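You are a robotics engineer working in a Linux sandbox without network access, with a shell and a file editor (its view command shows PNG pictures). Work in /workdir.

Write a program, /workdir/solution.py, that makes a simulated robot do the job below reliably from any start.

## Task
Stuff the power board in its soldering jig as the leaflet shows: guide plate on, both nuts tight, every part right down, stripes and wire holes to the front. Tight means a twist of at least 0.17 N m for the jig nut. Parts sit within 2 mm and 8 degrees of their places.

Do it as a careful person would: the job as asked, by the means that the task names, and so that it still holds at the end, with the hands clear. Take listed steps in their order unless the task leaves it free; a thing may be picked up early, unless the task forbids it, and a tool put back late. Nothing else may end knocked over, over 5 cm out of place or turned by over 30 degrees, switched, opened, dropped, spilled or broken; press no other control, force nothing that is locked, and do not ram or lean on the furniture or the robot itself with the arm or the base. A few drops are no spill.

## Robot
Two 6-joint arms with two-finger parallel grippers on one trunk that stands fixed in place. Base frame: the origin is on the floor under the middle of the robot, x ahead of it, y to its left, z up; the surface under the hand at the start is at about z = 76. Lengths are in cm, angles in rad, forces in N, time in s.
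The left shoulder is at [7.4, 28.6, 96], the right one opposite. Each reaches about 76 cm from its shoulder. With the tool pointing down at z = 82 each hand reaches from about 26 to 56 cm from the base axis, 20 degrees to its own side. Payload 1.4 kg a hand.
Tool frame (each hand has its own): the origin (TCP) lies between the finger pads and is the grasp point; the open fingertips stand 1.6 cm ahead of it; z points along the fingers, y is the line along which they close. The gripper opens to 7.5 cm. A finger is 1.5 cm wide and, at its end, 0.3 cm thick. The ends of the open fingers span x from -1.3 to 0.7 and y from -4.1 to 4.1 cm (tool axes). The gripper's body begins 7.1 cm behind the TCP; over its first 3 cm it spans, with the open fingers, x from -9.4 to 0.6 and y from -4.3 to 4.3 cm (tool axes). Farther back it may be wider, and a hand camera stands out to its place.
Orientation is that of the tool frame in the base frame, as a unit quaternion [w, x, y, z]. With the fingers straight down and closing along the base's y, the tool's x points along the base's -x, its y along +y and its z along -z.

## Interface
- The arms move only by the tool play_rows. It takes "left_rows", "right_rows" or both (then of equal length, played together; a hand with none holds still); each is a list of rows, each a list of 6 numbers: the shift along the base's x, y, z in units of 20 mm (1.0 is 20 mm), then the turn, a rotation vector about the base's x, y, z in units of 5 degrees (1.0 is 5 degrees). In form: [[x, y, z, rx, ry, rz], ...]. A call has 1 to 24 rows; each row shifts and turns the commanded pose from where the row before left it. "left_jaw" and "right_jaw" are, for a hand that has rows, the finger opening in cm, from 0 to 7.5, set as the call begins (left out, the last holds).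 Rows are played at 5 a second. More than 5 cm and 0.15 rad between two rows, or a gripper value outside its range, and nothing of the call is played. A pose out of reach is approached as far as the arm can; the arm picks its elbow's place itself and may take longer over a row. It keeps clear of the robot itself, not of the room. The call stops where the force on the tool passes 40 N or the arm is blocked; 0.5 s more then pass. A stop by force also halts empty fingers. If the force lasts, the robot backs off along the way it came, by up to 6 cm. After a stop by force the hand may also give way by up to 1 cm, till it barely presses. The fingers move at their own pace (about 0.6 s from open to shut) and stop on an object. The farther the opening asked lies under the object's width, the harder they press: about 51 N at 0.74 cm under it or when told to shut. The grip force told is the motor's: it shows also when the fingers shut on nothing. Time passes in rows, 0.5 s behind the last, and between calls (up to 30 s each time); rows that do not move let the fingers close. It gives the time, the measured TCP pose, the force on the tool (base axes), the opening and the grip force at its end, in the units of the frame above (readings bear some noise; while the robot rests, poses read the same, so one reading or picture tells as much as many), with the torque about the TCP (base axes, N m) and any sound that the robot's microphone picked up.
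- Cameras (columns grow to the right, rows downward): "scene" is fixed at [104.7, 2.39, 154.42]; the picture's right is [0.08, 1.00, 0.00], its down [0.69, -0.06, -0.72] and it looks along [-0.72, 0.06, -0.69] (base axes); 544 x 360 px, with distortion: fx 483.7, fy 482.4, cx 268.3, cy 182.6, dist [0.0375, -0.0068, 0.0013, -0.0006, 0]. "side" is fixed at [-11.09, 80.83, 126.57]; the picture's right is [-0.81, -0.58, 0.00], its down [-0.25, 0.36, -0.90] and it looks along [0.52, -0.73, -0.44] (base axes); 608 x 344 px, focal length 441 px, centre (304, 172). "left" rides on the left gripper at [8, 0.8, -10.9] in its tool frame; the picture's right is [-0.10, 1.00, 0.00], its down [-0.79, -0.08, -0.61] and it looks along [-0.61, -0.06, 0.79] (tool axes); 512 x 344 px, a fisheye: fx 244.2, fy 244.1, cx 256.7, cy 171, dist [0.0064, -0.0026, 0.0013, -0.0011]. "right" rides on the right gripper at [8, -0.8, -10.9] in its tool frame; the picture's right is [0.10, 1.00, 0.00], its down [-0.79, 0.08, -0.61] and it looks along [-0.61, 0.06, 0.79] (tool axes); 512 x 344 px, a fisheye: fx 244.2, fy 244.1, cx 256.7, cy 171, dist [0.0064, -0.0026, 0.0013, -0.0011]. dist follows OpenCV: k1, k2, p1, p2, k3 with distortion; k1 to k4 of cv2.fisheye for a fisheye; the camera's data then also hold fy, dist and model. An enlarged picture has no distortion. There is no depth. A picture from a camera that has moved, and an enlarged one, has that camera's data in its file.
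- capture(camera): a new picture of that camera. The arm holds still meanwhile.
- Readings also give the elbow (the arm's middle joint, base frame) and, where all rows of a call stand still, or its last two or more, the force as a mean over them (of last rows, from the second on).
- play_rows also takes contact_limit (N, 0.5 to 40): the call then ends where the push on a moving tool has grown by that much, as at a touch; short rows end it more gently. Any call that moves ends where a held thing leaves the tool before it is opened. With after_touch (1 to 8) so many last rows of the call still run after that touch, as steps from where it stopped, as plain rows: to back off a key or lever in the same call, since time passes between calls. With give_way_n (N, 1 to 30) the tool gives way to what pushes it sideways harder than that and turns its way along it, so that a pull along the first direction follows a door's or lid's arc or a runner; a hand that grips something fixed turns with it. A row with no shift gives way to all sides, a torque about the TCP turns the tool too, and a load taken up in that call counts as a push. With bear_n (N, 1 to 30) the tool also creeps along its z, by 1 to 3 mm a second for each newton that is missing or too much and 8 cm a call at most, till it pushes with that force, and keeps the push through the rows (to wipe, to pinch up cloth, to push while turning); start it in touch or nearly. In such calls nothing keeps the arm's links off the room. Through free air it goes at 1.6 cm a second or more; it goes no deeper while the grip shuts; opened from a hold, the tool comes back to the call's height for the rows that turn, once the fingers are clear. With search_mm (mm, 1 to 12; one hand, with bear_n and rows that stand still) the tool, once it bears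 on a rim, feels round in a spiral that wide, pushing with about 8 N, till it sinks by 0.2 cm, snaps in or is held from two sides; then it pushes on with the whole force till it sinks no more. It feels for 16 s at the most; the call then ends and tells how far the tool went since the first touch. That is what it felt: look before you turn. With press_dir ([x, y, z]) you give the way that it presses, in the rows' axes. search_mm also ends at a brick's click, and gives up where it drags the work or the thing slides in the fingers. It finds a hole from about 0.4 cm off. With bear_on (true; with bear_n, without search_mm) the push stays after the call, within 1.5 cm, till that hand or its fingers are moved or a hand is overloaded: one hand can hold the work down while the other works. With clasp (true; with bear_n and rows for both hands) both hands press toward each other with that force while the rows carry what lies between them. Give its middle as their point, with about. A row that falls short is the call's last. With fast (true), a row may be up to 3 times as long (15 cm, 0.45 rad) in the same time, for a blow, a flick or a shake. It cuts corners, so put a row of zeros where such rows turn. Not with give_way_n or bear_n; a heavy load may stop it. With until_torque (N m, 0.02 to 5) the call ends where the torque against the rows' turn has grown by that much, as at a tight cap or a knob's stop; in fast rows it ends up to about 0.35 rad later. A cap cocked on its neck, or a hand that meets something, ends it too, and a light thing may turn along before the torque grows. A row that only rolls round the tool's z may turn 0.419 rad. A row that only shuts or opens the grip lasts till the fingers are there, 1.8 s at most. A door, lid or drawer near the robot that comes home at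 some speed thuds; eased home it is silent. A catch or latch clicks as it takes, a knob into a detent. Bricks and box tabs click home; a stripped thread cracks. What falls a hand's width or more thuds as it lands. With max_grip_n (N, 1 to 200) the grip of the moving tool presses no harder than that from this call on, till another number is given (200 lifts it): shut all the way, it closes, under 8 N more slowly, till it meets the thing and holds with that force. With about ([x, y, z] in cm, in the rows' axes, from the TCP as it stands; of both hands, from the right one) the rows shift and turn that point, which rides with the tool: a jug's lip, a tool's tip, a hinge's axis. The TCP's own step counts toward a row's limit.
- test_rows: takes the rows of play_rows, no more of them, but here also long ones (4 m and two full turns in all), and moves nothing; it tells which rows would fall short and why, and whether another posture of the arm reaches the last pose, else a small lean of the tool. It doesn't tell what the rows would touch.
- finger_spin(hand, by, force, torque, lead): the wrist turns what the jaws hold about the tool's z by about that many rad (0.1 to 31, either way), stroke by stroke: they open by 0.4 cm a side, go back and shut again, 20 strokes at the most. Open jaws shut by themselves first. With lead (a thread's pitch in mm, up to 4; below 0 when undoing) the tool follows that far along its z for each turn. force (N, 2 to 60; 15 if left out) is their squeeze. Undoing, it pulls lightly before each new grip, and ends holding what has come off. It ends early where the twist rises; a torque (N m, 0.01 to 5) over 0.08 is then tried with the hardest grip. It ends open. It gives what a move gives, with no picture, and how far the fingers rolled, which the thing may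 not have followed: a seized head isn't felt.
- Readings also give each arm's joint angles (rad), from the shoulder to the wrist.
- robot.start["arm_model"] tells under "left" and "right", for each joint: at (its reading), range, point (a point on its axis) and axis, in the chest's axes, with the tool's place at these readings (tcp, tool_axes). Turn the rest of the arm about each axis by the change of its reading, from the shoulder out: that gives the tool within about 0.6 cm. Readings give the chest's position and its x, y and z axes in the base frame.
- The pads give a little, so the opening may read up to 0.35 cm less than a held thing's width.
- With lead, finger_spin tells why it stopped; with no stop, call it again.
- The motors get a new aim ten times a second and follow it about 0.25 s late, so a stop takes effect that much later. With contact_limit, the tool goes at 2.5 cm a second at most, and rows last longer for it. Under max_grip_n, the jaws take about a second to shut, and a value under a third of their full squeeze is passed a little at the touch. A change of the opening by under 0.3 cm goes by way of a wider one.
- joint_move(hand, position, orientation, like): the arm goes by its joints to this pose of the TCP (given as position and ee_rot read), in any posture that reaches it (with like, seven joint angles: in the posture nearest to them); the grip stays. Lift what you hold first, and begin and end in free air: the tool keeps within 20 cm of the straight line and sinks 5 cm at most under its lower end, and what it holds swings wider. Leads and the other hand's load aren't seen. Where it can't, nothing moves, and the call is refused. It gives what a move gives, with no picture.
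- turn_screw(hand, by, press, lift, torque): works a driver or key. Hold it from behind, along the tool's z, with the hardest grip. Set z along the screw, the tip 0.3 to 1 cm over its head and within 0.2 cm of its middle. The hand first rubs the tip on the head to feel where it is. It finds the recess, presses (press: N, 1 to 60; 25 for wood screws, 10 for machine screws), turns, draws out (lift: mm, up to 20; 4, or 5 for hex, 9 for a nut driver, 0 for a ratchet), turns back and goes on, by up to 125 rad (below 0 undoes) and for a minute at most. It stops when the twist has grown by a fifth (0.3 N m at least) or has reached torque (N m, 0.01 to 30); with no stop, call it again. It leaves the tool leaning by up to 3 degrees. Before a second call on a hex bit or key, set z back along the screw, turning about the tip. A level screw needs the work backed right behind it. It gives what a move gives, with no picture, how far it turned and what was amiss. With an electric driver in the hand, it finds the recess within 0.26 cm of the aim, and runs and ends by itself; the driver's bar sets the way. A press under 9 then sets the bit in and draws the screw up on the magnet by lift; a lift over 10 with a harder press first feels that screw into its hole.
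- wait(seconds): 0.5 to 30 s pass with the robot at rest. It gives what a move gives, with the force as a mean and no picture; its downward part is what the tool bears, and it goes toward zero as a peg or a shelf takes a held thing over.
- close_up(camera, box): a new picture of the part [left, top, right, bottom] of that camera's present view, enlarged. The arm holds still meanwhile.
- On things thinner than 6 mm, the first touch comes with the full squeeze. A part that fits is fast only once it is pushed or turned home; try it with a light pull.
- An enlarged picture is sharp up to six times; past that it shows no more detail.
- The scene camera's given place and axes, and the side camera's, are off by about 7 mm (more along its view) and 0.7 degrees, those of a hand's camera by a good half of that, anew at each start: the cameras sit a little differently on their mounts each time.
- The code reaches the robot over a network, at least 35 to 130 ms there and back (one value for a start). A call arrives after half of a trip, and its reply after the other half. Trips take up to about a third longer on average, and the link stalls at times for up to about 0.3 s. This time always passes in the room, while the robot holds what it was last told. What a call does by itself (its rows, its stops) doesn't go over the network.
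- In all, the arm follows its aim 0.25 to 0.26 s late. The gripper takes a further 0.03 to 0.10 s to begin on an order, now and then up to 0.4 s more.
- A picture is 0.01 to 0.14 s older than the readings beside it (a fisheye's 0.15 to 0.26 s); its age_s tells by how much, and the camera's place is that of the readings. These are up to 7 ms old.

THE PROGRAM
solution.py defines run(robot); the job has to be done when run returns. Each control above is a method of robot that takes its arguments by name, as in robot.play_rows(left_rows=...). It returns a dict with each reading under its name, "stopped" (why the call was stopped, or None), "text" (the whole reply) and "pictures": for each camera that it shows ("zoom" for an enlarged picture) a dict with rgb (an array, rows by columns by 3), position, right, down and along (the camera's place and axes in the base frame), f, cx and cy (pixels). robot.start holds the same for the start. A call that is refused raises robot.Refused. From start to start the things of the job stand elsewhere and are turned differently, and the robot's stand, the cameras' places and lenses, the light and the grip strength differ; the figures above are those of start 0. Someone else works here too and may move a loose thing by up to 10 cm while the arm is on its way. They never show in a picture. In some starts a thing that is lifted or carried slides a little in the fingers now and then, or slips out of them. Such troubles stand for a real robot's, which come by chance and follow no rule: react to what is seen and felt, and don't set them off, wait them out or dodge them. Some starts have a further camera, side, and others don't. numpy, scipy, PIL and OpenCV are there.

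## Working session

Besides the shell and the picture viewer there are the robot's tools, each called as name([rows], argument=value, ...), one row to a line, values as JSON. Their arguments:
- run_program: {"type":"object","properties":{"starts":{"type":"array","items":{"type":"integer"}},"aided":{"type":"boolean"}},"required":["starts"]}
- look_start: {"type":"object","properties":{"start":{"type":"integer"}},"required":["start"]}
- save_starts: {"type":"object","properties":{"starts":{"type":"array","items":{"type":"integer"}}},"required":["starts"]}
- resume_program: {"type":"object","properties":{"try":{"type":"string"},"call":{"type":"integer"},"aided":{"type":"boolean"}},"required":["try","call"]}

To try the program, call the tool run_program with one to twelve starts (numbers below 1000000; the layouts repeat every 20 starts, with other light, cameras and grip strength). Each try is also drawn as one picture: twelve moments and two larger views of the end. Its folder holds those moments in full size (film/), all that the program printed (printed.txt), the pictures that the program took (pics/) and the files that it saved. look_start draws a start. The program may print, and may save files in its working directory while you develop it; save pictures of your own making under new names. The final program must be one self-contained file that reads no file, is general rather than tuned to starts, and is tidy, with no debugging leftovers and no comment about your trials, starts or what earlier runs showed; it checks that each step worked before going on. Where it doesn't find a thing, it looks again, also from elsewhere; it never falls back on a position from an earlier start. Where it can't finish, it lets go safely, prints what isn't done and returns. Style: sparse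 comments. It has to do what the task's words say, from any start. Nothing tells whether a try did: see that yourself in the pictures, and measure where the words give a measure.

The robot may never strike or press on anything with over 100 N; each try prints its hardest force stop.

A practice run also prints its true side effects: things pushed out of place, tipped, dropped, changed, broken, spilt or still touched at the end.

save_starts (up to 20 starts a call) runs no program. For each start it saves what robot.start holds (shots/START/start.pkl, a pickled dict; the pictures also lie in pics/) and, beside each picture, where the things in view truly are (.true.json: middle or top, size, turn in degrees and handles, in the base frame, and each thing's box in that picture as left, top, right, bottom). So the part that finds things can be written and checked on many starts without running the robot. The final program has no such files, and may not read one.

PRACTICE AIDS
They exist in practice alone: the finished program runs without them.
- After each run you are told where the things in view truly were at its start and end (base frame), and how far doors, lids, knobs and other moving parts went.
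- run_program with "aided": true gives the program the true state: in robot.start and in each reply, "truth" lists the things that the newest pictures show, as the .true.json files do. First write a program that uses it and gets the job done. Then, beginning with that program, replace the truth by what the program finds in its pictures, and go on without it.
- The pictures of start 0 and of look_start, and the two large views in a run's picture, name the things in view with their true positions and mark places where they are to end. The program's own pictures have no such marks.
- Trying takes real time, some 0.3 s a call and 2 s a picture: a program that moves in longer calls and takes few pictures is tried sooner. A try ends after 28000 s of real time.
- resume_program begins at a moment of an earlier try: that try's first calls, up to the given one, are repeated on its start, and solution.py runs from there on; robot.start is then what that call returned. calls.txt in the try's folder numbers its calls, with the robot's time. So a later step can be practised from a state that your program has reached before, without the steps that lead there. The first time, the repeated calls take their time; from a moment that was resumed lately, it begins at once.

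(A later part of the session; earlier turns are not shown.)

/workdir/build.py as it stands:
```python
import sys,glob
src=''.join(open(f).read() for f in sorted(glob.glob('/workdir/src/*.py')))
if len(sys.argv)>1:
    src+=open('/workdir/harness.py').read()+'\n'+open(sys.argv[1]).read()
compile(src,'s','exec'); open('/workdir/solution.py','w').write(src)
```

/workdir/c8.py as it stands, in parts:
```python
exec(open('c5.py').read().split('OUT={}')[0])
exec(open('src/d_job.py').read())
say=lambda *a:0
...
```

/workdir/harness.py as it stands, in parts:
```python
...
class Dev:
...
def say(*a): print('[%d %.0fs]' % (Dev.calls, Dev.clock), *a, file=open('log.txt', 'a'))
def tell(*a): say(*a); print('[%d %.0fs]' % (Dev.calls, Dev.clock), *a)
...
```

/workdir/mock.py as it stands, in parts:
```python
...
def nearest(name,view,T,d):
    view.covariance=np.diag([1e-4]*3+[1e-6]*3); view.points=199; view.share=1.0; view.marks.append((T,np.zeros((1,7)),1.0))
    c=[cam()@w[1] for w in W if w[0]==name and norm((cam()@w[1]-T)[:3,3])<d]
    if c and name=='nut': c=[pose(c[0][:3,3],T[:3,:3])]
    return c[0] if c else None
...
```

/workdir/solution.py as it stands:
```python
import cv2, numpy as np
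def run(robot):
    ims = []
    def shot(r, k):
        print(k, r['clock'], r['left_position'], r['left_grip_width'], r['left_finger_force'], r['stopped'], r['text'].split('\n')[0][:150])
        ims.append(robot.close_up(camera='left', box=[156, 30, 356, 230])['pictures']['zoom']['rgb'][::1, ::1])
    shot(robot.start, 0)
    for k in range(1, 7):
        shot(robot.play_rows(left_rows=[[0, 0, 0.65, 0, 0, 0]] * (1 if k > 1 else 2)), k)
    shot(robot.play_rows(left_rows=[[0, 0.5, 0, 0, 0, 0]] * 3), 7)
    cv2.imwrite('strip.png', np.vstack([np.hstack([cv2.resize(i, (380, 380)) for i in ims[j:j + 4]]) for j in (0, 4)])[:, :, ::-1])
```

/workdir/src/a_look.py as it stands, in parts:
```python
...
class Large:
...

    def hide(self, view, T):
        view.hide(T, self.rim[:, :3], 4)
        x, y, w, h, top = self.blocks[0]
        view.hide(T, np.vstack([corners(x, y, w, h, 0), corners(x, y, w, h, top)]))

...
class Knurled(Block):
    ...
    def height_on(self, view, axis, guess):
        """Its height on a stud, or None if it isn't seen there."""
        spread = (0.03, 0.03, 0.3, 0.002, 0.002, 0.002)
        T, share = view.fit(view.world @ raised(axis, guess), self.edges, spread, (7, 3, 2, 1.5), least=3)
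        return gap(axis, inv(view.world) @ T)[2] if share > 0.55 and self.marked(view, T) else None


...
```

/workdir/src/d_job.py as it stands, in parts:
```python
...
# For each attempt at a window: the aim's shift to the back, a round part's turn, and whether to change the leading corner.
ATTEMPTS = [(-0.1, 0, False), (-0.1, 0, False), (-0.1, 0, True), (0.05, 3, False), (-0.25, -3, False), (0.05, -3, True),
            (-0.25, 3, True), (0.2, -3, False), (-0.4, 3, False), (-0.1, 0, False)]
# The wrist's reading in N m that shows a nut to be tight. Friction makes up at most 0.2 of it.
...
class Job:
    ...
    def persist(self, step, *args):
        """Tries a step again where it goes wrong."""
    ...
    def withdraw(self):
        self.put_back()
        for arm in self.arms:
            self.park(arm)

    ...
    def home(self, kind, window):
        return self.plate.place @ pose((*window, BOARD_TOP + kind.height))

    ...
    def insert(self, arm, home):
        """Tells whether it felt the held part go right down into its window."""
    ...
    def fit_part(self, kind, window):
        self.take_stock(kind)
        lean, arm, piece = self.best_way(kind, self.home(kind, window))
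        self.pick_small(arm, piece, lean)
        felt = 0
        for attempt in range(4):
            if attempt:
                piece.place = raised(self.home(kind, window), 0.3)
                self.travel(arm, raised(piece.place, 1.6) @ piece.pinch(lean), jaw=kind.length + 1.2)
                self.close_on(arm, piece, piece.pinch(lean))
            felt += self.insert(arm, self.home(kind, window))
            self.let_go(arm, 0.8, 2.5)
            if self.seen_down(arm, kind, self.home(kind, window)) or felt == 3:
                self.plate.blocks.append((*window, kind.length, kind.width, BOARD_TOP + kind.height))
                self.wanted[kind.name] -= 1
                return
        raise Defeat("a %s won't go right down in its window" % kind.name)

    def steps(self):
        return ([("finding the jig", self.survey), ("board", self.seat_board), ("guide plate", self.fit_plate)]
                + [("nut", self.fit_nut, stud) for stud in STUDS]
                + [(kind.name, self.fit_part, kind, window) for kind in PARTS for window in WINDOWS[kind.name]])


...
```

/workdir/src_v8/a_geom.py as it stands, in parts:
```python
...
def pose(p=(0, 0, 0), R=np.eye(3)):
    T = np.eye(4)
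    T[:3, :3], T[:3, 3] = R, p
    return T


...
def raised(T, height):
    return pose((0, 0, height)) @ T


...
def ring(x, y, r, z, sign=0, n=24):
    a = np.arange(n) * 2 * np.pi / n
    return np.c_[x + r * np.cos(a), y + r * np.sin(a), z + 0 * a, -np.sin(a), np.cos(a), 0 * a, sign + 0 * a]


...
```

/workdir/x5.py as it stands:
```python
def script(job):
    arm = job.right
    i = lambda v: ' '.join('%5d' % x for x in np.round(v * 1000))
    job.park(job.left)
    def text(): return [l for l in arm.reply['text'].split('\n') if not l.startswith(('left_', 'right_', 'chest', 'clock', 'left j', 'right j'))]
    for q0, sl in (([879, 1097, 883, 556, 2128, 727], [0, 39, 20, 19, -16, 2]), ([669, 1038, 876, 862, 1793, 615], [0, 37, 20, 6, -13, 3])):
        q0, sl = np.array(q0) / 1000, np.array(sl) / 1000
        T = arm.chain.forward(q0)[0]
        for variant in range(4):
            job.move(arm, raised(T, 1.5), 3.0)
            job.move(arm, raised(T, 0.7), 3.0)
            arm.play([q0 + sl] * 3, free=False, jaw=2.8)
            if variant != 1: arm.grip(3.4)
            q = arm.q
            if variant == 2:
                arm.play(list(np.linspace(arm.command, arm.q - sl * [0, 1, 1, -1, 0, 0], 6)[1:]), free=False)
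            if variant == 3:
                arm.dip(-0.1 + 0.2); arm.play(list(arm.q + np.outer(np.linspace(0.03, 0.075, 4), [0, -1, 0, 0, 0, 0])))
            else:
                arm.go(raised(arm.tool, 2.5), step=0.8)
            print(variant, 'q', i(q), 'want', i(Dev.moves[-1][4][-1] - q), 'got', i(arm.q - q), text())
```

View /workdir/runs/029_start5/strip.png

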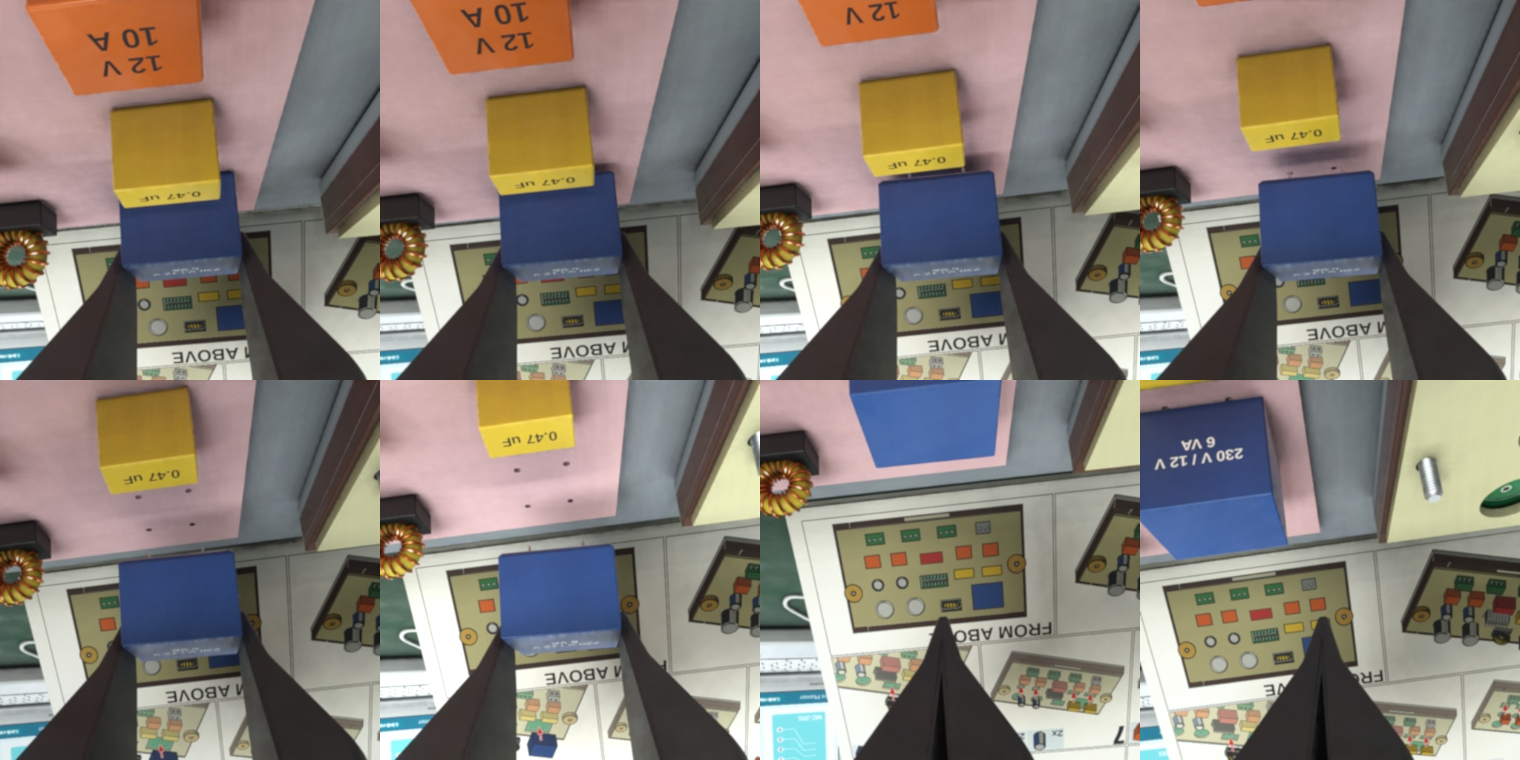

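```bash
cd /workdir; python - <<'E'
def edit(p):
    global s
    s=open(p).read()
def rep(a,b,cnt=1):
    global s
    assert s.count(a)==cnt,(a,s.count(a))
    s=s.replace(a,b)
p='src/a_look.py'; edit(p)
rep('''    def hide(self, view, T):
        top = ring(0, 0, self.length / 2, 0, n=12)''','''    def bias(self, lean):
        """How far behind its true place it seems to be in the hand. A low block seen at a flat angle seems nearer."""
        return 0.05 if self.round_ else -0.1 - 0.006 * max(0, lean - 20) * (self.height < 2.5)

    def hide(self, view, T):
        top = ring(0, 0, self.length / 2, 0, n=12)''')
open(p,'w').write(s)
p='src/d_job.py'; edit(p)
rep('''ATTEMPTS = [(-0.1, 0, False), (-0.1, 0, False), (-0.1, 0, True), (0.05, 3, False), (-0.25, -3, False), (0.05, -3, True),
            (-0.25, 3, True), (0.2, -3, False), (-0.4, 3, False), (-0.1, 0, False)]''','''ATTEMPTS = [(0, 0, False), (0, 0, False), (0, 0, True), (-0.15, -3, False), (0.15, 3, False), (-0.15, 3, True),
            (0.15, -3, True), (-0.3, 3, False), (0.3, -3, False), (0, 0, False)]''')
rep("felt += self.insert(arm, self.home(kind, window))","felt += self.insert(arm, self.home(kind, window) @ pose((0, kind.bias(lean), 0)))")
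open(p,'w').write(s)
E
grep -n "def insert" -A18 src/d_job.py; cat mock.py | head -70
```

```text
531:    def insert(self, arm, home):
532-        """Tells whether it felt the held part go right down into its window."""
533-        for attempt, (shift, turn, other_corner) in enumerate(ATTEMPTS):
534-            try:
535-                if attempt:
536-                    self.lift(arm, 1.5)
537-                if self.lower_in(arm, home @ pose((0, shift, 0.1), rz(turn * arm.load.round_)), other_corner):
538-                    return True
539-            except Slip:
540-                if norm(apply(arm.tool, PAD) - home[:3, 3]) > 1.5:
541-                    raise
542-                break
543-            except Trouble:
544-                if attempt == len(ATTEMPTS) - 1:
545-                    raise
546-        return False
547-
548-    def seen_down(self, arm, kind, home):
549-        """Whether a part is seen right down in its place and facing the front."""
"""Ideal stand-in for the robot and the vision, to catch errors in the job's logic."""
import sys,os,pickle
os.makedirs('/tmp/mock',exist_ok=True); code=open('/workdir/solution.py').read(); os.chdir('/tmp/mock'); open('log.txt','w')
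exec(compile(code,'/workdir/solution.py','exec'))
START=pickle.load(open('/workdir/shots/%s/start.pkl'%sys.argv[1],'rb')); DX=float(sys.argv[2]) if len(sys.argv)>2 else 0
TRUE={'transformer':[(52.4,-8.4)],'ring choke':[(52.4,-15.2)],'large capacitor':[(52.4,-21.6),(52.4,-27.6)],'small capacitor':[(47.2,-21.6),(47.2,-27.6)],
 'film capacitor':[(47,-8.4),(47,-14.8)],'relay':[(42.2,y) for y in (-8.4,-14.8,-21.6,-27.6)],'three-way terminal':[(37.6,y) for y in (-14.8,-21.6,-27.6)],'two-way terminal':[(37.6,-8.4)]}
W=[[k,pose((x,y,77.5+SIZES[k][2]),rz(-90))] for k in TRUE for x,y in TRUE[k]]+[['nut',pose((35.8,y,78.2),rz(-90))] for y in (6,14)]
W+=[['jig',pose((46.4,10,79.37),rz(-90))],['board',pose((45.2,30.5,77.8))],['guide plate',pose((45.2,45.5,78.2))]]
for w in W: w[1][0,3]+=DX
Arm.BAND=Arm.BAND*1e-3; Arm.PLAY=Arm.PLAY*0; Arm.STIFFNESS=Arm.STIFFNESS*100; Arm.SCATTER=Arm.SCATTER*0.1
class Robot:
    class Refused(Exception): pass
    def __init__(s):
        s.start=START; chest=pose(START["chest position"], rot(rotvec(np.array(START["chest axes"]).T)))
        s.ch={a:Chain(START['arm_model'][a],chest) for a in('left','right')}; s.q={a:np.array(START[a+'_joint angles'])[Chain.JOINTS] for a in s.ch}
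        s.w={a:7.5 for a in s.ch}; s.held={}; s.clock=0; s.turn=0
    def T(s,a): return s.ch[a].forward(s.q[a])[0]
    def reply(s):
        r=dict(clock=s.clock,stopped=None,text='')
        for a in s.ch: r.update({a+'_joint angles':list(np.insert(s.q[a],2,0)),a+'_grip_width':s.w[a],a+'_finger_force':30*(a in s.held),a+'_ft_force':[0,0,0],a+'_wrist_torque':[0,0,0.5 if a in s.held and s.held[a][0][0]=='nut' and s.held[a][0][1][2,3]<81.1 else 0.08],a+'_position':list(s.T(a)[:3,3])})
        return r
    def play_rows(s,**k):
        for a in s.ch:
            if a+'_rows' not in k: continue
            rows=k[a+'_rows']; assert 1<=len(rows)<=24; s.clock+=len(rows)*0.2+0.6
            if a+'_jaw' in k:
                j=k[a+'_jaw']; s.held.pop(a,None); s.w[a]=j
                for w in W:
                    p,L={'board':((0,1.2,1.5),3.4),'guide plate':((0,-2,1.1),3.0),'jig':((0,0,-99),1)}.get(w[0]) or ((0,0,-0.6),SIZES[w[0]][0])
                    if norm(apply(w[1],p)-apply(s.T(a),PAD))<1.2 and j<L: s.held[a]=(w,inv(s.T(a))@w[1]); s.w[a]=L-0.05
            T=s.T(a)
            for r in rows:
                f=3 if k.get('fast') else 1; assert norm(r[:3])*2<=5*f and np.radians(norm(r[3:])*5)<=0.15*f
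                T=pose(T[:3,3]+2*np.array(r[:3]),rot(np.radians(5*np.array(r[3:])))@T[:3,:3]); s.q[a]=s.ch[a].solve(T,s.q[a])
            if a in s.held:
                w,l=s.held[a]; w[1]=s.T(a)@l
                if w[0]=='nut' and k.get('until_torque') and w[1][2,3]<81.1: return dict(s.reply(),stopped='torque')
                if w[0]=='nut' and (k.get('fast') or k.get('until_torque')): w[1][2,3]=max(81.05,w[1][2,3]-0.15)
        return s.reply()
    def close_up(s,camera,box):
        s.clock+=0.2; s.cam=camera
        return dict(pictures=dict(zoom=dict(rgb=np.full((64,64,3),100,np.uint8),f=30,cx=32,cy=32)),stopped=None,text='',clock=s.clock)
R=Robot()
def cam(): return getattr(Dev.job,R.cam).eye@inv(R.T(R.cam))
def nearest(name,view,T,d):
    view.covariance=np.diag([1e-4]*3+[1e-6]*3); view.points=199; view.share=1.0; view.marks.append((T,np.zeros((1,7)),1.0))
    c=[cam()@w[1] for w in W if w[0]==name and norm((cam()@w[1]-T)[:3,3])<d]
    if c and name=='nut': c=[pose(c[0][:3,3],T[:3,:3])]
    return c[0] if c else None
Large.match=lambda s,v,T,slack,level=False: nearest(s.name,v,T,2*slack+0.3)
Large.seek=lambda s,v,c,r,y: nearest(s.name,v,v.world@pose(c),r)
Block.fit=lambda s,v,T,spread,sunk=0: nearest(s.name,v,T,1.0)
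for c in (Block,Terminal,Choke,Can): c.marked=lambda *a: True
View.scan=lambda v,k,c,r,y: [w[1] for w in W if w[0]==k.name and norm(w[1][:2,3]-c[:2])<min(r,11)]
View.share_of=lambda *a: 1.0
def learn(s): s.grey=np.ones(3)*50; return True
Arm.learn_camera=learn
if len(sys.argv)>3: exec(sys.argv[3])
run(R)
```

```bash
cd /workdir; python - <<'E'
s=open('mock.py').read()
s=s.replace("Block.fit=lambda s,v,T,spread,sunk=0: nearest(s.name,v,T,1.0)","Block.fit=lambda s,v,T,spread,sunk=0,prior=None: nearest(s.name,v,T,1.0)\ndef height_on(s,v,axis,guess):\n    T=nearest(s.name,v,v.world@raised(axis,guess),1.0); return None if T is None else gap(axis,inv(v.world)@T)[2]\nKnurled.height_on=height_on")
s=s.replace("for c in (Block,Terminal,Choke,Can):","for c in (Block,Terminal,Choke,Can,Knurled):")
open('mock.py','w').write(s)
open('x6.py','w').write('''def script(job):
    out = []
    for i, step in enumerate(job.steps()):
        t, n = Dev.clock, Dev.calls
        say('STEP', step[0], step[2:][-1:])
        try:
            job.persist(*step[1:])
        except (Trouble, Defeat, Dev.robot.Refused, np.linalg.LinAlgError) as e:
            tell('FAILED', step[0], e)
            break
        out.append('%s %d' % (step[0][:5], Dev.calls - n))
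        if Dev.calls > 1300:
            tell('CUT SHORT')
            break
    print(', '.join(out))
    job.withdraw()
''')
E
python build.py x6.py && time python mock.py 0; tail -3 /tmp/mock/log.txt
```

```text
findi 16, board 19, guide 24, nut 69, nut 52, two-w 25, three 33, three 22, three 21, relay 22, relay 21, relay 22, relay 21, small 21, small 21, film  22, film  21, ring  22, trans 22, large 22, large 21
[540 803s] END wall 39
[539 800s] seen_down (True, 1)
[540 803s] go ('right', array([ 26., -44.,  95.]), 'miss', array([-0.,  0.,  0.,  0., -0., -0.]))
[540 803s] END wall 39
real	0m39.442s
user	0m39.166s
sys	0m0.240s
```

run_program(starts=[34,35,36,37,38,39,40,41,42,43,44,45])

```text
start 34: the program ran to its end; ended at 1296 s after 832 calls; force stops 0; side effects: none; picture: runs/030_start34/film.png
truly, at the start (base frame, cm): bare power board middle [45.2, 30.5, 79.0], turned 0.0 degrees; guide plate middle [45.2, 45.5, 78.9], turned 0.0 degrees; transformer middle [52.4, -8.4, 78.8], turned -90.0 degrees; ring choke middle [52.4, -15.2, 78.9], turned -90.0 degrees; large capacitor middle [52.4, -21.6, 79.0], turned -90.0 degrees; large capacitor middle [52.4, -27.6, 79.0], turned -90.0 degrees; small capacitor middle [47.2, -21.6, 78.5], turned -90.0 degrees; small capacitor middle [47.2, -27.6, 78.5], turned -90.0 degrees; film capacitor middle [47.0, -8.4, 78.3], turned -90.0 degrees; film capacitor middle [47.0, -14.8, 78.3], turned -90.0 degrees; relay middle [42.2, -8.4, 78.3], turned -90.0 degrees; relay middle [42.2, -14.8, 78.3], turned -90.0 degrees; relay middle [42.2, -21.6, 78.3], turned -90.0 degrees; relay middle [42.2, -27.6, 78.3], turned -90.0 degrees; three-way terminal middle [37.6, -14.8, 78.3], turned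 -90.0 degrees; three-way terminal middle [37.6, -21.6, 78.3], turned -90.0 degrees
truly, at the end (base frame, cm): bare power board middle [46.4, 10.0, 80.2], turned -90.0 degrees; guide plate middle [46.3, 10.0, 80.6], turned -90.0 degrees; transformer middle [50.3, 17.2, 80.4], turned -90.0 degrees; ring choke middle [51.1, 12.0, 80.4], turned -90.0 degrees; large capacitor middle [50.8, 7.0, 80.6], turned -90.0 degrees; large capacitor middle [50.8, 2.6, 80.6], turned -89.0 degrees; small capacitor middle [47.3, 2.2, 80.1], turned -88.0 degrees; small capacitor middle [47.3, 5.6, 80.1], turned -97.0 degrees; film capacitor middle [47.0, 18.0, 79.9], turned -90.0 degrees; film capacitor middle [47.0, 14.2, 79.9], turned -90.0 degrees; relay middle [44.1, 18.1, 79.9], turned -90.0 degrees; relay middle [44.1, 14.5, 79.9], turned -90.0 degrees; relay middle [44.1, 5.6, 79.9], turned -90.0 degrees; relay middle [44.1, 2.1, 79.9], turned -90.0 degrees; three-way terminal middle [41.2, 12.5, 79.9], turned -90.0 degrees; three-way terminal middle [41.2, 7.7, 79.9], turned -90.0 degrees
Trying again: a ring choke isn't where it was
findi 18, board 22, guide 36, nut 185, nut 114, two-w 32, three 25, three 21, three 23, relay 30, relay 29, relay 38, relay 25, small 31, small 26, film  28, film  26, ring  38, trans 29, large 32, large 23
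[832 1296s] END wall 4254

start 35: the program ran to its end; ended at 1307 s after 866 calls; force stops 0; side effects: none; picture: runs/030_start35/film.png
truly, at the start (base frame, cm): bare power board middle [45.2, 30.5, 79.0], turned 0.0 degrees; guide plate middle [45.2, 45.5, 78.9], turned 0.0 degrees; transformer middle [52.4, -8.4, 78.8], turned -90.0 degrees; ring choke middle [52.4, -15.2, 78.9], turned -90.0 degrees; large capacitor middle [52.4, -21.6, 79.0], turned -90.0 degrees; large capacitor middle [52.4, -27.6, 79.0], turned -90.0 degrees; small capacitor middle [47.2, -21.6, 78.5], turned -90.0 degrees; small capacitor middle [47.2, -27.6, 78.5], turned -90.0 degrees; film capacitor middle [47.0, -8.4, 78.3], turned -90.0 degrees; film capacitor middle [47.0, -14.8, 78.3], turned -90.0 degrees; relay middle [42.2, -8.4, 78.3], turned -90.0 degrees; relay middle [42.2, -14.8, 78.3], turned -90.0 degrees; relay middle [42.2, -21.6, 78.3], turned -90.0 degrees; relay middle [42.2, -27.6, 78.3], turned -90.0 degrees; three-way terminal middle [37.6, -14.8, 78.3], turned -90.0 degrees; three-way terminal middle [37.6, -21.6, 78.3], turned -90.0 degrees
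truly, at the end (base frame, cm): bare power board middle [46.4, 10.0, 80.2], turned -90.0 degrees; guide plate middle [46.4, 10.0, 80.6], turned -90.0 degrees; transformer middle [50.4, 17.3, 80.4], turned -90.0 degrees; ring choke middle [51.2, 12.0, 80.4], turned -91.0 degrees; large capacitor middle [50.8, 7.0, 80.6], turned -89.0 degrees; large capacitor middle [50.8, 2.6, 80.6], turned -90.0 degrees; small capacitor middle [47.3, 5.6, 80.1], turned -88.0 degrees; small capacitor middle [47.3, 2.2, 80.1], turned -89.0 degrees; film capacitor middle [47.0, 18.1, 79.9], turned -90.0 degrees; film capacitor middle [47.0, 14.3, 79.9], turned -90.0 degrees; relay middle [44.2, 18.1, 79.9], turned -90.0 degrees; relay middle [44.2, 14.5, 79.9], turned -90.0 degrees; relay middle [44.1, 5.6, 79.9], turned -90.0 degrees; relay middle [44.1, 2.0, 79.9], turned -90.0 degrees; three-way terminal middle [41.3, 12.5, 79.9], turned -90.0 degrees; three-way terminal middle [41.3, 7.7, 79.9], turned -90.0 degrees
Trying again: a nut isn't where it was
findi 20, board 20, guide 36, nut 199, nut 101, two-w 29, three 39, three 22, three 24, relay 54, relay 25, relay 27, relay 26, small 35, small 29, film  29, film  23, ring  27, trans 35, large 36, large 29
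[866 1307s] END wall 4275

start 36: the program ran to its end; ended at 1156 s after 765 calls; force stops 0; side effects: none; picture: runs/030_start36/film.png
truly, at the start (base frame, cm): bare power board middle [45.2, 30.5, 79.0], turned 0.0 degrees; guide plate middle [45.2, 45.5, 78.9], turned 0.0 degrees; transformer middle [52.4, -8.4, 78.8], turned -90.0 degrees; ring choke middle [52.4, -15.2, 78.9], turned -90.0 degrees; large capacitor middle [52.4, -21.6, 79.0], turned -90.0 degrees; large capacitor middle [52.4, -27.6, 79.0], turned -90.0 degrees; small capacitor middle [47.2, -21.6, 78.5], turned -90.0 degrees; small capacitor middle [47.2, -27.6, 78.5], turned -90.0 degrees; film capacitor middle [47.0, -8.4, 78.3], turned -90.0 degrees; film capacitor middle [47.0, -14.8, 78.3], turned -90.0 degrees; relay middle [42.2, -8.4, 78.3], turned -90.0 degrees; relay middle [42.2, -14.8, 78.3], turned -90.0 degrees; relay middle [42.2, -21.6, 78.3], turned -90.0 degrees; relay middle [42.2, -27.6, 78.3], turned -90.0 degrees; three-way terminal middle [37.6, -14.8, 78.3], turned -90.0 degrees; three-way terminal middle [37.6, -21.6, 78.3], turned -90.0 degrees
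truly, at the end (base frame, cm): bare power board middle [46.4, 10.0, 80.2], turned -90.0 degrees; guide plate middle [46.4, 10.0, 80.6], turned -90.0 degrees; transformer middle [50.3, 17.2, 80.4], turned -90.0 degrees; ring choke middle [51.2, 12.0, 80.4], turned -90.0 degrees; large capacitor middle [50.8, 2.6, 80.6], turned -89.0 degrees; large capacitor middle [50.9, 7.0, 80.6], turned -90.0 degrees; small capacitor middle [47.3, 2.2, 80.1], turned -89.0 degrees; small capacitor middle [47.3, 5.6, 80.1], turned -88.0 degrees; film capacitor middle [47.0, 18.0, 79.9], turned -90.0 degrees; film capacitor middle [47.0, 14.2, 79.9], turned -90.0 degrees; relay middle [44.1, 18.0, 79.9], turned -90.0 degrees; relay middle [44.2, 14.4, 79.9], turned -90.0 degrees; relay middle [44.2, 5.6, 79.9], turned -89.0 degrees; relay middle [44.1, 2.0, 79.9], turned -90.0 degrees; three-way terminal middle [41.2, 12.4, 79.9], turned -90.0 degrees; three-way terminal middle [41.2, 7.6, 79.9], turned -90.0 degrees
findi 18, board 22, guide 36, nut 165, nut 91, two-w 27, three 26, three 24, three 22, relay 28, relay 27, relay 39, relay 24, small 28, small 31, film  28, film  25, ring  24, trans 29, large 23, large 27
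[765 1156s] END wall 3806

start 37: the program ran to its end; ended at 1258 s after 850 calls; force stops 0; side effects: none; picture: runs/030_start37/film.png
truly, at the start (base frame, cm): bare power board middle [45.2, 30.5, 79.0], turned 0.0 degrees; guide plate middle [45.2, 45.5, 78.9], turned 0.0 degrees; transformer middle [52.4, -8.4, 78.8], turned -90.0 degrees; ring choke middle [52.4, -15.2, 78.9], turned -90.0 degrees; large capacitor middle [52.4, -21.6, 79.0], turned -90.0 degrees; large capacitor middle [52.4, -27.6, 79.0], turned -90.0 degrees; small capacitor middle [47.2, -21.6, 78.5], turned -90.0 degrees; small capacitor middle [47.2, -27.6, 78.5], turned -90.0 degrees; film capacitor middle [47.0, -8.4, 78.3], turned -90.0 degrees; film capacitor middle [47.0, -14.8, 78.3], turned -90.0 degrees; relay middle [42.2, -8.4, 78.3], turned -90.0 degrees; relay middle [42.2, -14.8, 78.3], turned -90.0 degrees; relay middle [42.2, -21.6, 78.3], turned -90.0 degrees; relay middle [42.2, -27.6, 78.3], turned -90.0 degrees; three-way terminal middle [37.6, -14.8, 78.3], turned -90.0 degrees; three-way terminal middle [37.6, -21.6, 78.3], turned -90.0 degrees
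truly, at the end (base frame, cm): bare power board middle [46.4, 10.1, 80.2], turned -90.0 degrees; guide plate middle [46.3, 10.1, 80.6], turned -90.0 degrees; transformer middle [50.3, 17.3, 80.4], turned -90.0 degrees; ring choke middle [51.1, 12.0, 80.4], turned -91.0 degrees; large capacitor middle [50.8, 7.0, 80.6], turned -91.0 degrees; large capacitor middle [50.8, 2.7, 80.6], turned -92.0 degrees; small capacitor middle [47.3, 5.6, 80.1], turned -90.0 degrees; small capacitor middle [47.3, 2.2, 80.1], turned -91.0 degrees; film capacitor middle [47.0, 18.0, 79.9], turned -90.0 degrees; film capacitor middle [46.9, 14.3, 79.9], turned -90.0 degrees; relay middle [44.2, 18.1, 79.9], turned -90.0 degrees; relay middle [44.1, 14.5, 79.9], turned -90.0 degrees; relay middle [44.1, 5.7, 79.9], turned -90.0 degrees; relay middle [44.1, 2.1, 79.9], turned -90.0 degrees; three-way terminal middle [41.2, 12.5, 79.9], turned -90.0 degrees; three-way terminal middle [41.2, 7.7, 79.9], turned -90.0 degrees
findi 22, board 33, guide 49, nut 212, nut 105, two-w 28, three 24, three 25, three 23, relay 26, relay 24, relay 34, relay 29, small 27, small 30, film  29, film  25, ring  29, trans 28, large 23, large 24
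[850 1258s] END wall 4213

start 38: the program ran to its end; ended at 1441 s after 916 calls; force stops 0; side effects: none; picture: runs/030_start38/film.png
truly, at the start (base frame, cm): bare power board middle [45.2, 30.5, 79.0], turned 0.0 degrees; guide plate middle [45.2, 45.5, 78.9], turned 0.0 degrees; transformer middle [52.4, -8.4, 78.8], turned -90.0 degrees; ring choke middle [52.4, -15.2, 78.9], turned -90.0 degrees; large capacitor middle [52.4, -21.6, 79.0], turned -90.0 degrees; large capacitor middle [52.4, -27.6, 79.0], turned -90.0 degrees; small capacitor middle [47.2, -21.6, 78.5], turned -90.0 degrees; small capacitor middle [47.2, -27.6, 78.5], turned -90.0 degrees; film capacitor middle [47.0, -8.4, 78.3], turned -90.0 degrees; film capacitor middle [47.0, -14.8, 78.3], turned -90.0 degrees; relay middle [42.2, -8.4, 78.3], turned -90.0 degrees; relay middle [42.2, -14.8, 78.3], turned -90.0 degrees; relay middle [42.2, -21.6, 78.3], turned -90.0 degrees; relay middle [42.2, -27.6, 78.3], turned -90.0 degrees; three-way terminal middle [37.6, -14.8, 78.3], turned -90.0 degrees; three-way terminal middle [37.6, -21.6, 78.3], turned -90.0 degrees
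truly, at the end (base frame, cm): bare power board middle [46.4, 10.0, 80.2], turned -90.0 degrees; guide plate middle [46.3, 10.0, 80.6], turned -90.0 degrees; transformer middle [50.3, 17.2, 80.4], turned -91.0 degrees; ring choke middle [51.1, 12.0, 80.4], turned -90.0 degrees; large capacitor middle [50.8, 7.0, 80.6], turned -90.0 degrees; large capacitor middle [50.8, 2.6, 80.6], turned -90.0 degrees; small capacitor middle [47.3, 5.6, 80.1], turned -89.0 degrees; small capacitor middle [47.3, 2.2, 80.1], turned -91.0 degrees; film capacitor middle [46.9, 18.1, 79.9], turned -91.0 degrees; film capacitor middle [46.9, 14.3, 79.9], turned -90.0 degrees; relay middle [44.1, 18.1, 79.9], turned -90.0 degrees; relay middle [44.1, 14.4, 79.9], turned -91.0 degrees; relay middle [44.1, 2.0, 79.9], turned -90.0 degrees; relay middle [44.1, 5.6, 79.9], turned -90.0 degrees; three-way terminal middle [41.2, 12.5, 79.9], turned -91.0 degrees; three-way terminal middle [41.2, 7.6, 79.9], turned -90.0 degrees
Trying again: the hand didn't get round the relay
findi 18, board 41, guide 33, nut 179, nut 128, two-w 29, three 30, three 27, three 22, relay 27, relay 41, relay 58, relay 26, small 29, small 31, film  26, film  47, ring  31, trans 32, large 33, large 27
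[916 1441s] END wall 4662

start 39: the program ran to its end; ended at 1773 s after 1143 calls; force stops 0; side effects: none; picture: runs/030_start39/film.png
truly, at the start (base frame, cm): bare power board middle [45.2, 30.5, 79.0], turned 0.0 degrees; guide plate middle [45.2, 45.5, 78.9], turned 0.0 degrees; transformer middle [52.4, -8.4, 78.8], turned -90.0 degrees; ring choke middle [52.4, -15.2, 78.9], turned -90.0 degrees; large capacitor middle [52.4, -21.6, 79.0], turned -90.0 degrees; large capacitor middle [52.4, -27.6, 79.0], turned -90.0 degrees; small capacitor middle [47.2, -21.6, 78.5], turned -90.0 degrees; small capacitor middle [47.2, -27.6, 78.5], turned -90.0 degrees; film capacitor middle [47.0, -8.4, 78.3], turned -90.0 degrees; film capacitor middle [47.0, -14.8, 78.3], turned -90.0 degrees; relay middle [42.2, -8.4, 78.3], turned -90.0 degrees; relay middle [42.2, -14.8, 78.3], turned -90.0 degrees; relay middle [42.2, -21.6, 78.3], turned -90.0 degrees; relay middle [42.2, -27.6, 78.3], turned -90.0 degrees; three-way terminal middle [37.6, -14.8, 78.3], turned -90.0 degrees; three-way terminal middle [37.6, -21.6, 78.3], turned -90.0 degrees
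truly, at the end (base frame, cm): bare power board middle [46.3, 10.0, 80.2], turned -90.0 degrees; guide plate middle [46.3, 10.0, 80.6], turned -90.0 degrees; transformer middle [52.4, -8.4, 78.8], turned -90.0 degrees; ring choke middle [50.3, 10.0, 80.4], turned -116.0 degrees; large capacitor middle [52.4, -21.6, 79.0], turned -90.0 degrees; large capacitor middle [52.4, -27.6, 79.0], turned -90.0 degrees; small capacitor middle [47.2, 5.5, 80.1], turned -90.0 degrees; small capacitor middle [47.2, 2.2, 80.1], turned -89.0 degrees; film capacitor middle [46.9, 18.0, 79.9], turned -90.0 degrees; film capacitor middle [46.9, 14.2, 79.9], turned -90.0 degrees; relay middle [44.1, 18.0, 79.9], turned -90.0 degrees; relay middle [44.1, 14.4, 79.9], turned -90.0 degrees; relay middle [44.0, 5.6, 79.9], turned -91.0 degrees; relay middle [44.0, 2.0, 79.9], turned -90.0 degrees; three-way terminal middle [41.2, 12.4, 79.9], turned -90.0 degrees; three-way terminal middle [41.2, 7.6, 79.9], turned -90.0 degrees
Trying again: the hand didn't get round the relay
Trying again: the fingers missed the ring choke
Trying again: can't find a ring choke
Trying again: can't find a ring choke
Trying again: can't find a ring choke
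Trying again: can't find a ring choke
[1142 1770s] FAILED ring choke can't find a ring choke
findi 18, board 36, guide 52, nut 188, nut 90, two-w 25, three 35, three 33, three 25, relay 39, relay 25, relay 30, relay 28, small 34, small 25, film  23, film  28
[1143 1773s] END wall 4982

start 40: the program ran to its end; ended at 1152 s after 755 calls; force stops 1, the hardest at 40 N; side effects: none; picture: runs/030_start40/film.png
truly, at the start (base frame, cm): bare power board middle [45.2, 30.5, 79.0], turned 0.0 degrees; guide plate middle [45.2, 45.5, 78.9], turned 0.0 degrees; transformer middle [52.4, -8.4, 78.8], turned -90.0 degrees; ring choke middle [52.4, -15.2, 78.9], turned -90.0 degrees; large capacitor middle [52.4, -21.6, 79.0], turned -90.0 degrees; large capacitor middle [52.4, -27.6, 79.0], turned -90.0 degrees; small capacitor middle [47.2, -21.6, 78.5], turned -90.0 degrees; small capacitor middle [47.2, -27.6, 78.5], turned -90.0 degrees; film capacitor middle [47.0, -8.4, 78.3], turned -90.0 degrees; film capacitor middle [47.0, -14.8, 78.3], turned -90.0 degrees; relay middle [42.2, -8.4, 78.3], turned -90.0 degrees; relay middle [42.2, -14.8, 78.3], turned -90.0 degrees; relay middle [42.2, -21.6, 78.3], turned -90.0 degrees; relay middle [42.2, -27.6, 78.3], turned -90.0 degrees; three-way terminal middle [37.6, -14.8, 78.3], turned -90.0 degrees; three-way terminal middle [37.6, -21.6, 78.3], turned -90.0 degrees
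truly, at the end (base frame, cm): bare power board middle [46.4, 10.0, 80.2], turned -90.0 degrees; guide plate middle [46.4, 10.0, 80.6], turned -90.0 degrees; transformer middle [50.4, 17.2, 80.4], turned -90.0 degrees; ring choke middle [51.2, 11.9, 80.4], turned -91.0 degrees; large capacitor middle [50.9, 7.0, 80.6], turned -89.0 degrees; large capacitor middle [50.8, 2.5, 80.6], turned -90.0 degrees; small capacitor middle [47.3, 5.5, 80.1], turned -89.0 degrees; small capacitor middle [47.3, 2.1, 80.1], turned -89.0 degrees; film capacitor middle [47.0, 18.0, 79.9], turned -90.0 degrees; film capacitor middle [47.0, 14.2, 79.9], turned -90.0 degrees; relay middle [44.2, 18.0, 79.9], turned -90.0 degrees; relay middle [44.2, 14.4, 79.9], turned -91.0 degrees; relay middle [44.1, 5.6, 79.9], turned -90.0 degrees; relay middle [44.1, 1.9, 79.9], turned -90.0 degrees; three-way terminal middle [41.3, 12.4, 79.9], turned -91.0 degrees; three-way terminal middle [41.2, 7.6, 79.9], turned -90.0 degrees
findi 18, board 20, guide 42, nut 157, nut 94, two-w 28, three 27, three 25, three 26, relay 23, relay 25, relay 28, relay 24, small 32, small 25, film  30, film  26, ring  24, trans 23, large 34, large 23
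[755 1152s] END wall 3839

start 41: the program ran to its end; ended at 1228 s after 800 calls; force stops 0; side effects: none; picture: runs/030_start41/film.png
truly, at the start (base frame, cm): bare power board middle [45.2, 30.5, 79.0], turned 0.0 degrees; guide plate middle [45.2, 45.5, 78.9], turned 0.0 degrees; transformer middle [52.4, -8.4, 78.8], turned -90.0 degrees; ring choke middle [52.4, -15.2, 78.9], turned -90.0 degrees; large capacitor middle [52.4, -21.6, 79.0], turned -90.0 degrees; large capacitor middle [52.4, -27.6, 79.0], turned -90.0 degrees; small capacitor middle [47.2, -21.6, 78.5], turned -90.0 degrees; small capacitor middle [47.2, -27.6, 78.5], turned -90.0 degrees; film capacitor middle [47.0, -8.4, 78.3], turned -90.0 degrees; film capacitor middle [47.0, -14.8, 78.3], turned -90.0 degrees; relay middle [42.2, -8.4, 78.3], turned -90.0 degrees; relay middle [42.2, -14.8, 78.3], turned -90.0 degrees; relay middle [42.2, -21.6, 78.3], turned -90.0 degrees; relay middle [42.2, -27.6, 78.3], turned -90.0 degrees; three-way terminal middle [37.6, -14.8, 78.3], turned -90.0 degrees; three-way terminal middle [37.6, -21.6, 78.3], turned -90.0 degrees
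truly, at the end (base frame, cm): bare power board middle [46.4, 10.0, 80.2], turned -90.0 degrees; guide plate middle [46.4, 10.0, 80.6], turned -90.0 degrees; transformer middle [50.4, 17.2, 80.4], turned -91.0 degrees; ring choke middle [51.2, 12.0, 80.4], turned -91.0 degrees; large capacitor middle [50.9, 7.0, 80.6], turned -90.0 degrees; large capacitor middle [50.8, 2.6, 80.6], turned -90.0 degrees; small capacitor middle [47.3, 5.6, 80.1], turned -90.0 degrees; small capacitor middle [47.3, 2.2, 80.1], turned -89.0 degrees; film capacitor middle [47.1, 18.0, 79.9], turned -91.0 degrees; film capacitor middle [47.0, 14.2, 79.9], turned -90.0 degrees; relay middle [44.2, 18.1, 79.9], turned -90.0 degrees; relay middle [44.2, 14.5, 79.9], turned -90.0 degrees; relay middle [44.1, 5.6, 79.9], turned -90.0 degrees; relay middle [44.1, 2.0, 79.9], turned -90.0 degrees; three-way terminal middle [41.3, 12.5, 79.9], turned -90.0 degrees; three-way terminal middle [41.2, 7.7, 79.9], turned -90.0 degrees
Trying again: the fingers missed the nut
Trying again: the fingers missed the nut
findi 18, board 20, guide 32, nut 192, nut 97, two-w 35, three 23, three 26, three 25, relay 24, relay 29, relay 45, relay 24, small 26, small 25, film  23, film  28, ring  28, trans 30, large 24, large 25
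[800 1228s] END wall 3884

start 42: the program ran to its end; ended at 1358 s after 851 calls; force stops 0; side effects: none; picture: runs/030_start42/film.png
truly, at the start (base frame, cm): bare power board middle [45.2, 30.5, 79.0], turned 0.0 degrees; guide plate middle [45.2, 45.5, 78.9], turned 0.0 degrees; transformer middle [52.4, -8.4, 78.8], turned -90.0 degrees; ring choke middle [52.4, -15.2, 78.9], turned -90.0 degrees; large capacitor middle [52.4, -21.6, 79.0], turned -90.0 degrees; large capacitor middle [52.4, -27.6, 79.0], turned -90.0 degrees; small capacitor middle [47.2, -21.6, 78.5], turned -90.0 degrees; small capacitor middle [47.2, -27.6, 78.5], turned -90.0 degrees; film capacitor middle [47.0, -8.4, 78.3], turned -90.0 degrees; film capacitor middle [47.0, -14.8, 78.3], turned -90.0 degrees; relay middle [42.2, -8.4, 78.3], turned -90.0 degrees; relay middle [42.2, -14.8, 78.3], turned -90.0 degrees; relay middle [42.2, -21.6, 78.3], turned -90.0 degrees; relay middle [42.2, -27.6, 78.3], turned -90.0 degrees; three-way terminal middle [37.6, -14.8, 78.3], turned -90.0 degrees; three-way terminal middle [37.6, -21.6, 78.3], turned -90.0 degrees
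truly, at the end (base frame, cm): bare power board middle [46.4, 10.0, 80.2], turned -90.0 degrees; guide plate middle [46.4, 10.0, 80.6], turned -90.0 degrees; transformer middle [50.4, 17.3, 80.4], turned -90.0 degrees; ring choke middle [51.2, 12.0, 80.4], turned -90.0 degrees; large capacitor middle [50.9, 7.0, 80.6], turned -88.0 degrees; large capacitor middle [50.9, 2.6, 80.6], turned -90.0 degrees; small capacitor middle [47.4, 5.6, 80.1], turned -89.0 degrees; small capacitor middle [47.4, 2.2, 80.1], turned -89.0 degrees; film capacitor middle [47.0, 18.1, 79.9], turned -90.0 degrees; film capacitor middle [47.0, 14.2, 79.9], turned -90.0 degrees; relay middle [44.2, 18.1, 79.9], turned -90.0 degrees; relay middle [44.2, 14.5, 79.9], turned -90.0 degrees; relay middle [44.2, 5.6, 79.9], turned -89.0 degrees; relay middle [44.2, 2.0, 79.9], turned -90.0 degrees; three-way terminal middle [41.3, 12.5, 79.9], turned -91.0 degrees; three-way terminal middle [41.3, 7.6, 79.9], turned -90.0 degrees
findi 18, board 31, guide 29, nut 183, nut 116, two-w 28, three 44, three 22, three 25, relay 22, relay 23, relay 36, relay 26, small 39, small 32, film  26, film  32, ring  24, trans 26, large 42, large 26
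[851 1358s] END wall 4458

start 43: the program ran to its end; ended at 1209 s after 776 calls; force stops 0; side effects: none; picture: runs/030_start43/film.png
truly, at the start (base frame, cm): bare power board middle [45.2, 30.5, 79.0], turned 0.0 degrees; guide plate middle [45.2, 45.5, 78.9], turned 0.0 degrees; transformer middle [52.4, -8.4, 78.8], turned -90.0 degrees; ring choke middle [52.4, -15.2, 78.9], turned -90.0 degrees; large capacitor middle [52.4, -21.6, 79.0], turned -90.0 degrees; large capacitor middle [52.4, -27.6, 79.0], turned -90.0 degrees; small capacitor middle [47.2, -21.6, 78.5], turned -90.0 degrees; small capacitor middle [47.2, -27.6, 78.5], turned -90.0 degrees; film capacitor middle [47.0, -8.4, 78.3], turned -90.0 degrees; film capacitor middle [47.0, -14.8, 78.3], turned -90.0 degrees; relay middle [42.2, -8.4, 78.3], turned -90.0 degrees; relay middle [42.2, -14.8, 78.3], turned -90.0 degrees; relay middle [42.2, -21.6, 78.3], turned -90.0 degrees; relay middle [42.2, -27.6, 78.3], turned -90.0 degrees; three-way terminal middle [37.6, -14.8, 78.3], turned -90.0 degrees; three-way terminal middle [37.6, -21.6, 78.3], turned -90.0 degrees
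truly, at the end (base frame, cm): bare power board middle [46.4, 10.0, 80.2], turned -90.0 degrees; guide plate middle [46.4, 10.0, 80.6], turned -90.0 degrees; transformer middle [50.4, 17.3, 80.4], turned -90.0 degrees; ring choke middle [51.2, 12.0, 80.4], turned -90.0 degrees; large capacitor middle [50.9, 7.1, 80.6], turned -91.0 degrees; large capacitor middle [50.9, 2.6, 80.6], turned -88.0 degrees; small capacitor middle [47.4, 2.2, 80.1], turned -90.0 degrees; small capacitor middle [47.4, 5.6, 80.1], turned -89.0 degrees; film capacitor middle [47.0, 18.0, 79.9], turned -90.0 degrees; film capacitor middle [47.0, 14.3, 79.9], turned -90.0 degrees; relay middle [44.2, 18.1, 79.9], turned -90.0 degrees; relay middle [44.2, 14.5, 79.9], turned -90.0 degrees; relay middle [44.2, 5.6, 79.9], turned -90.0 degrees; relay middle [44.2, 2.0, 79.9], turned -90.0 degrees; three-way terminal middle [41.3, 12.5, 79.9], turned -90.0 degrees; three-way terminal middle [41.3, 7.6, 79.9], turned -90.0 degrees
Trying again: the hand didn't get round the three-way terminal
findi 20, board 38, guide 29, nut 162, nut 99, two-w 29, three 39, three 29, three 21, relay 25, relay 28, relay 23, relay 25, small 24, small 26, film  27, film  30, ring  24, trans 26, large 29, large 22
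[776 1209s] END wall 3901

start 44: the program ran to its end; ended at 1183 s after 783 calls; force stops 0; side effects: none; picture: runs/030_start44/film.png
truly, at the start (base frame, cm): bare power board middle [45.2, 30.5, 79.0], turned 0.0 degrees; guide plate middle [45.2, 45.5, 78.9], turned 0.0 degrees; transformer middle [52.4, -8.4, 78.8], turned -90.0 degrees; ring choke middle [52.4, -15.2, 78.9], turned -90.0 degrees; large capacitor middle [52.4, -21.6, 79.0], turned -90.0 degrees; large capacitor middle [52.4, -27.6, 79.0], turned -90.0 degrees; small capacitor middle [47.2, -21.6, 78.5], turned -90.0 degrees; small capacitor middle [47.2, -27.6, 78.5], turned -90.0 degrees; film capacitor middle [47.0, -8.4, 78.3], turned -90.0 degrees; film capacitor middle [47.0, -14.8, 78.3], turned -90.0 degrees; relay middle [42.2, -8.4, 78.3], turned -90.0 degrees; relay middle [42.2, -14.8, 78.3], turned -90.0 degrees; relay middle [42.2, -21.6, 78.3], turned -90.0 degrees; relay middle [42.2, -27.6, 78.3], turned -90.0 degrees; three-way terminal middle [37.6, -14.8, 78.3], turned -90.0 degrees; three-way terminal middle [37.6, -21.6, 78.3], turned -90.0 degrees
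truly, at the end (base frame, cm): bare power board middle [46.4, 10.0, 80.2], turned -90.0 degrees; guide plate middle [46.4, 10.0, 80.6], turned -90.0 degrees; transformer middle [50.5, 17.2, 80.4], turned -90.0 degrees; ring choke middle [51.2, 11.9, 80.4], turned -91.0 degrees; large capacitor middle [50.9, 6.9, 80.6], turned -88.0 degrees; large capacitor middle [50.8, 2.5, 80.6], turned -90.0 degrees; small capacitor middle [47.3, 5.6, 80.1], turned -90.0 degrees; small capacitor middle [47.3, 2.1, 80.1], turned -90.0 degrees; film capacitor middle [47.0, 18.0, 79.9], turned -90.0 degrees; film capacitor middle [47.0, 14.2, 79.9], turned -92.0 degrees; relay middle [44.3, 18.0, 79.9], turned -90.0 degrees; relay middle [44.2, 14.4, 79.9], turned -91.0 degrees; relay middle [44.2, 5.6, 79.9], turned -90.0 degrees; relay middle [44.1, 2.0, 79.9], turned -90.0 degrees; three-way terminal middle [41.3, 12.4, 79.9], turned -90.0 degrees; three-way terminal middle [41.2, 7.6, 79.9], turned -90.0 degrees
findi 18, board 24, guide 30, nut 163, nut 113, two-w 33, three 25, three 22, three 26, relay 28, relay 30, relay 31, relay 26, small 34, small 25, film  30, film  25, ring  24, trans 26, large 25, large 24
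[783 1183s] END wall 3885

start 45: the program ran to its end; ended at 1169 s after 763 calls; force stops 0; side effects: none; picture: runs/030_start45/film.png
truly, at the start (base frame, cm): bare power board middle [45.2, 30.5, 79.0], turned 0.0 degrees; guide plate middle [45.2, 45.5, 78.9], turned 0.0 degrees; transformer middle [52.4, -8.4, 78.8], turned -90.0 degrees; ring choke middle [52.4, -15.2, 78.9], turned -90.0 degrees; large capacitor middle [52.4, -21.6, 79.0], turned -90.0 degrees; large capacitor middle [52.4, -27.6, 79.0], turned -90.0 degrees; small capacitor middle [47.2, -21.6, 78.5], turned -90.0 degrees; small capacitor middle [47.2, -27.6, 78.5], turned -90.0 degrees; film capacitor middle [47.0, -8.4, 78.3], turned -90.0 degrees; film capacitor middle [47.0, -14.8, 78.3], turned -90.0 degrees; relay middle [42.2, -8.4, 78.3], turned -90.0 degrees; relay middle [42.2, -14.8, 78.3], turned -90.0 degrees; relay middle [42.2, -21.6, 78.3], turned -90.0 degrees; relay middle [42.2, -27.6, 78.3], turned -90.0 degrees; three-way terminal middle [37.6, -14.8, 78.3], turned -90.0 degrees; three-way terminal middle [37.6, -21.6, 78.3], turned -90.0 degrees
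truly, at the end (base frame, cm): bare power board middle [46.4, 10.0, 80.2], turned -90.0 degrees; guide plate middle [46.3, 10.0, 80.6], turned -90.0 degrees; transformer middle [50.3, 17.3, 80.4], turned -90.0 degrees; ring choke middle [51.2, 12.1, 80.4], turned -90.0 degrees; large capacitor middle [50.8, 7.0, 80.6], turned -90.0 degrees; large capacitor middle [50.8, 2.6, 80.6], turned -90.0 degrees; small capacitor middle [47.3, 5.6, 80.1], turned -89.0 degrees; small capacitor middle [47.3, 2.3, 80.1], turned -88.0 degrees; film capacitor middle [47.0, 18.1, 79.9], turned -90.0 degrees; film capacitor middle [47.0, 14.3, 79.9], turned -90.0 degrees; relay middle [44.1, 18.1, 79.9], turned -90.0 degrees; relay middle [44.1, 14.4, 79.9], turned -90.0 degrees; relay middle [44.1, 5.7, 79.9], turned -90.0 degrees; relay middle [44.1, 2.0, 79.9], turned -90.0 degrees; three-way terminal middle [41.2, 12.4, 79.9], turned -90.0 degrees; three-way terminal middle [41.2, 7.6, 79.9], turned -90.0 degrees
findi 18, board 19, guide 42, nut 175, nut 87, two-w 30, three 31, three 24, three 21, relay 26, relay 23, relay 25, relay 27, small 24, small 26, film  31, film  28, ring  27, trans 23, large 33, large 22
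[763 1169s] END wall 3993
```

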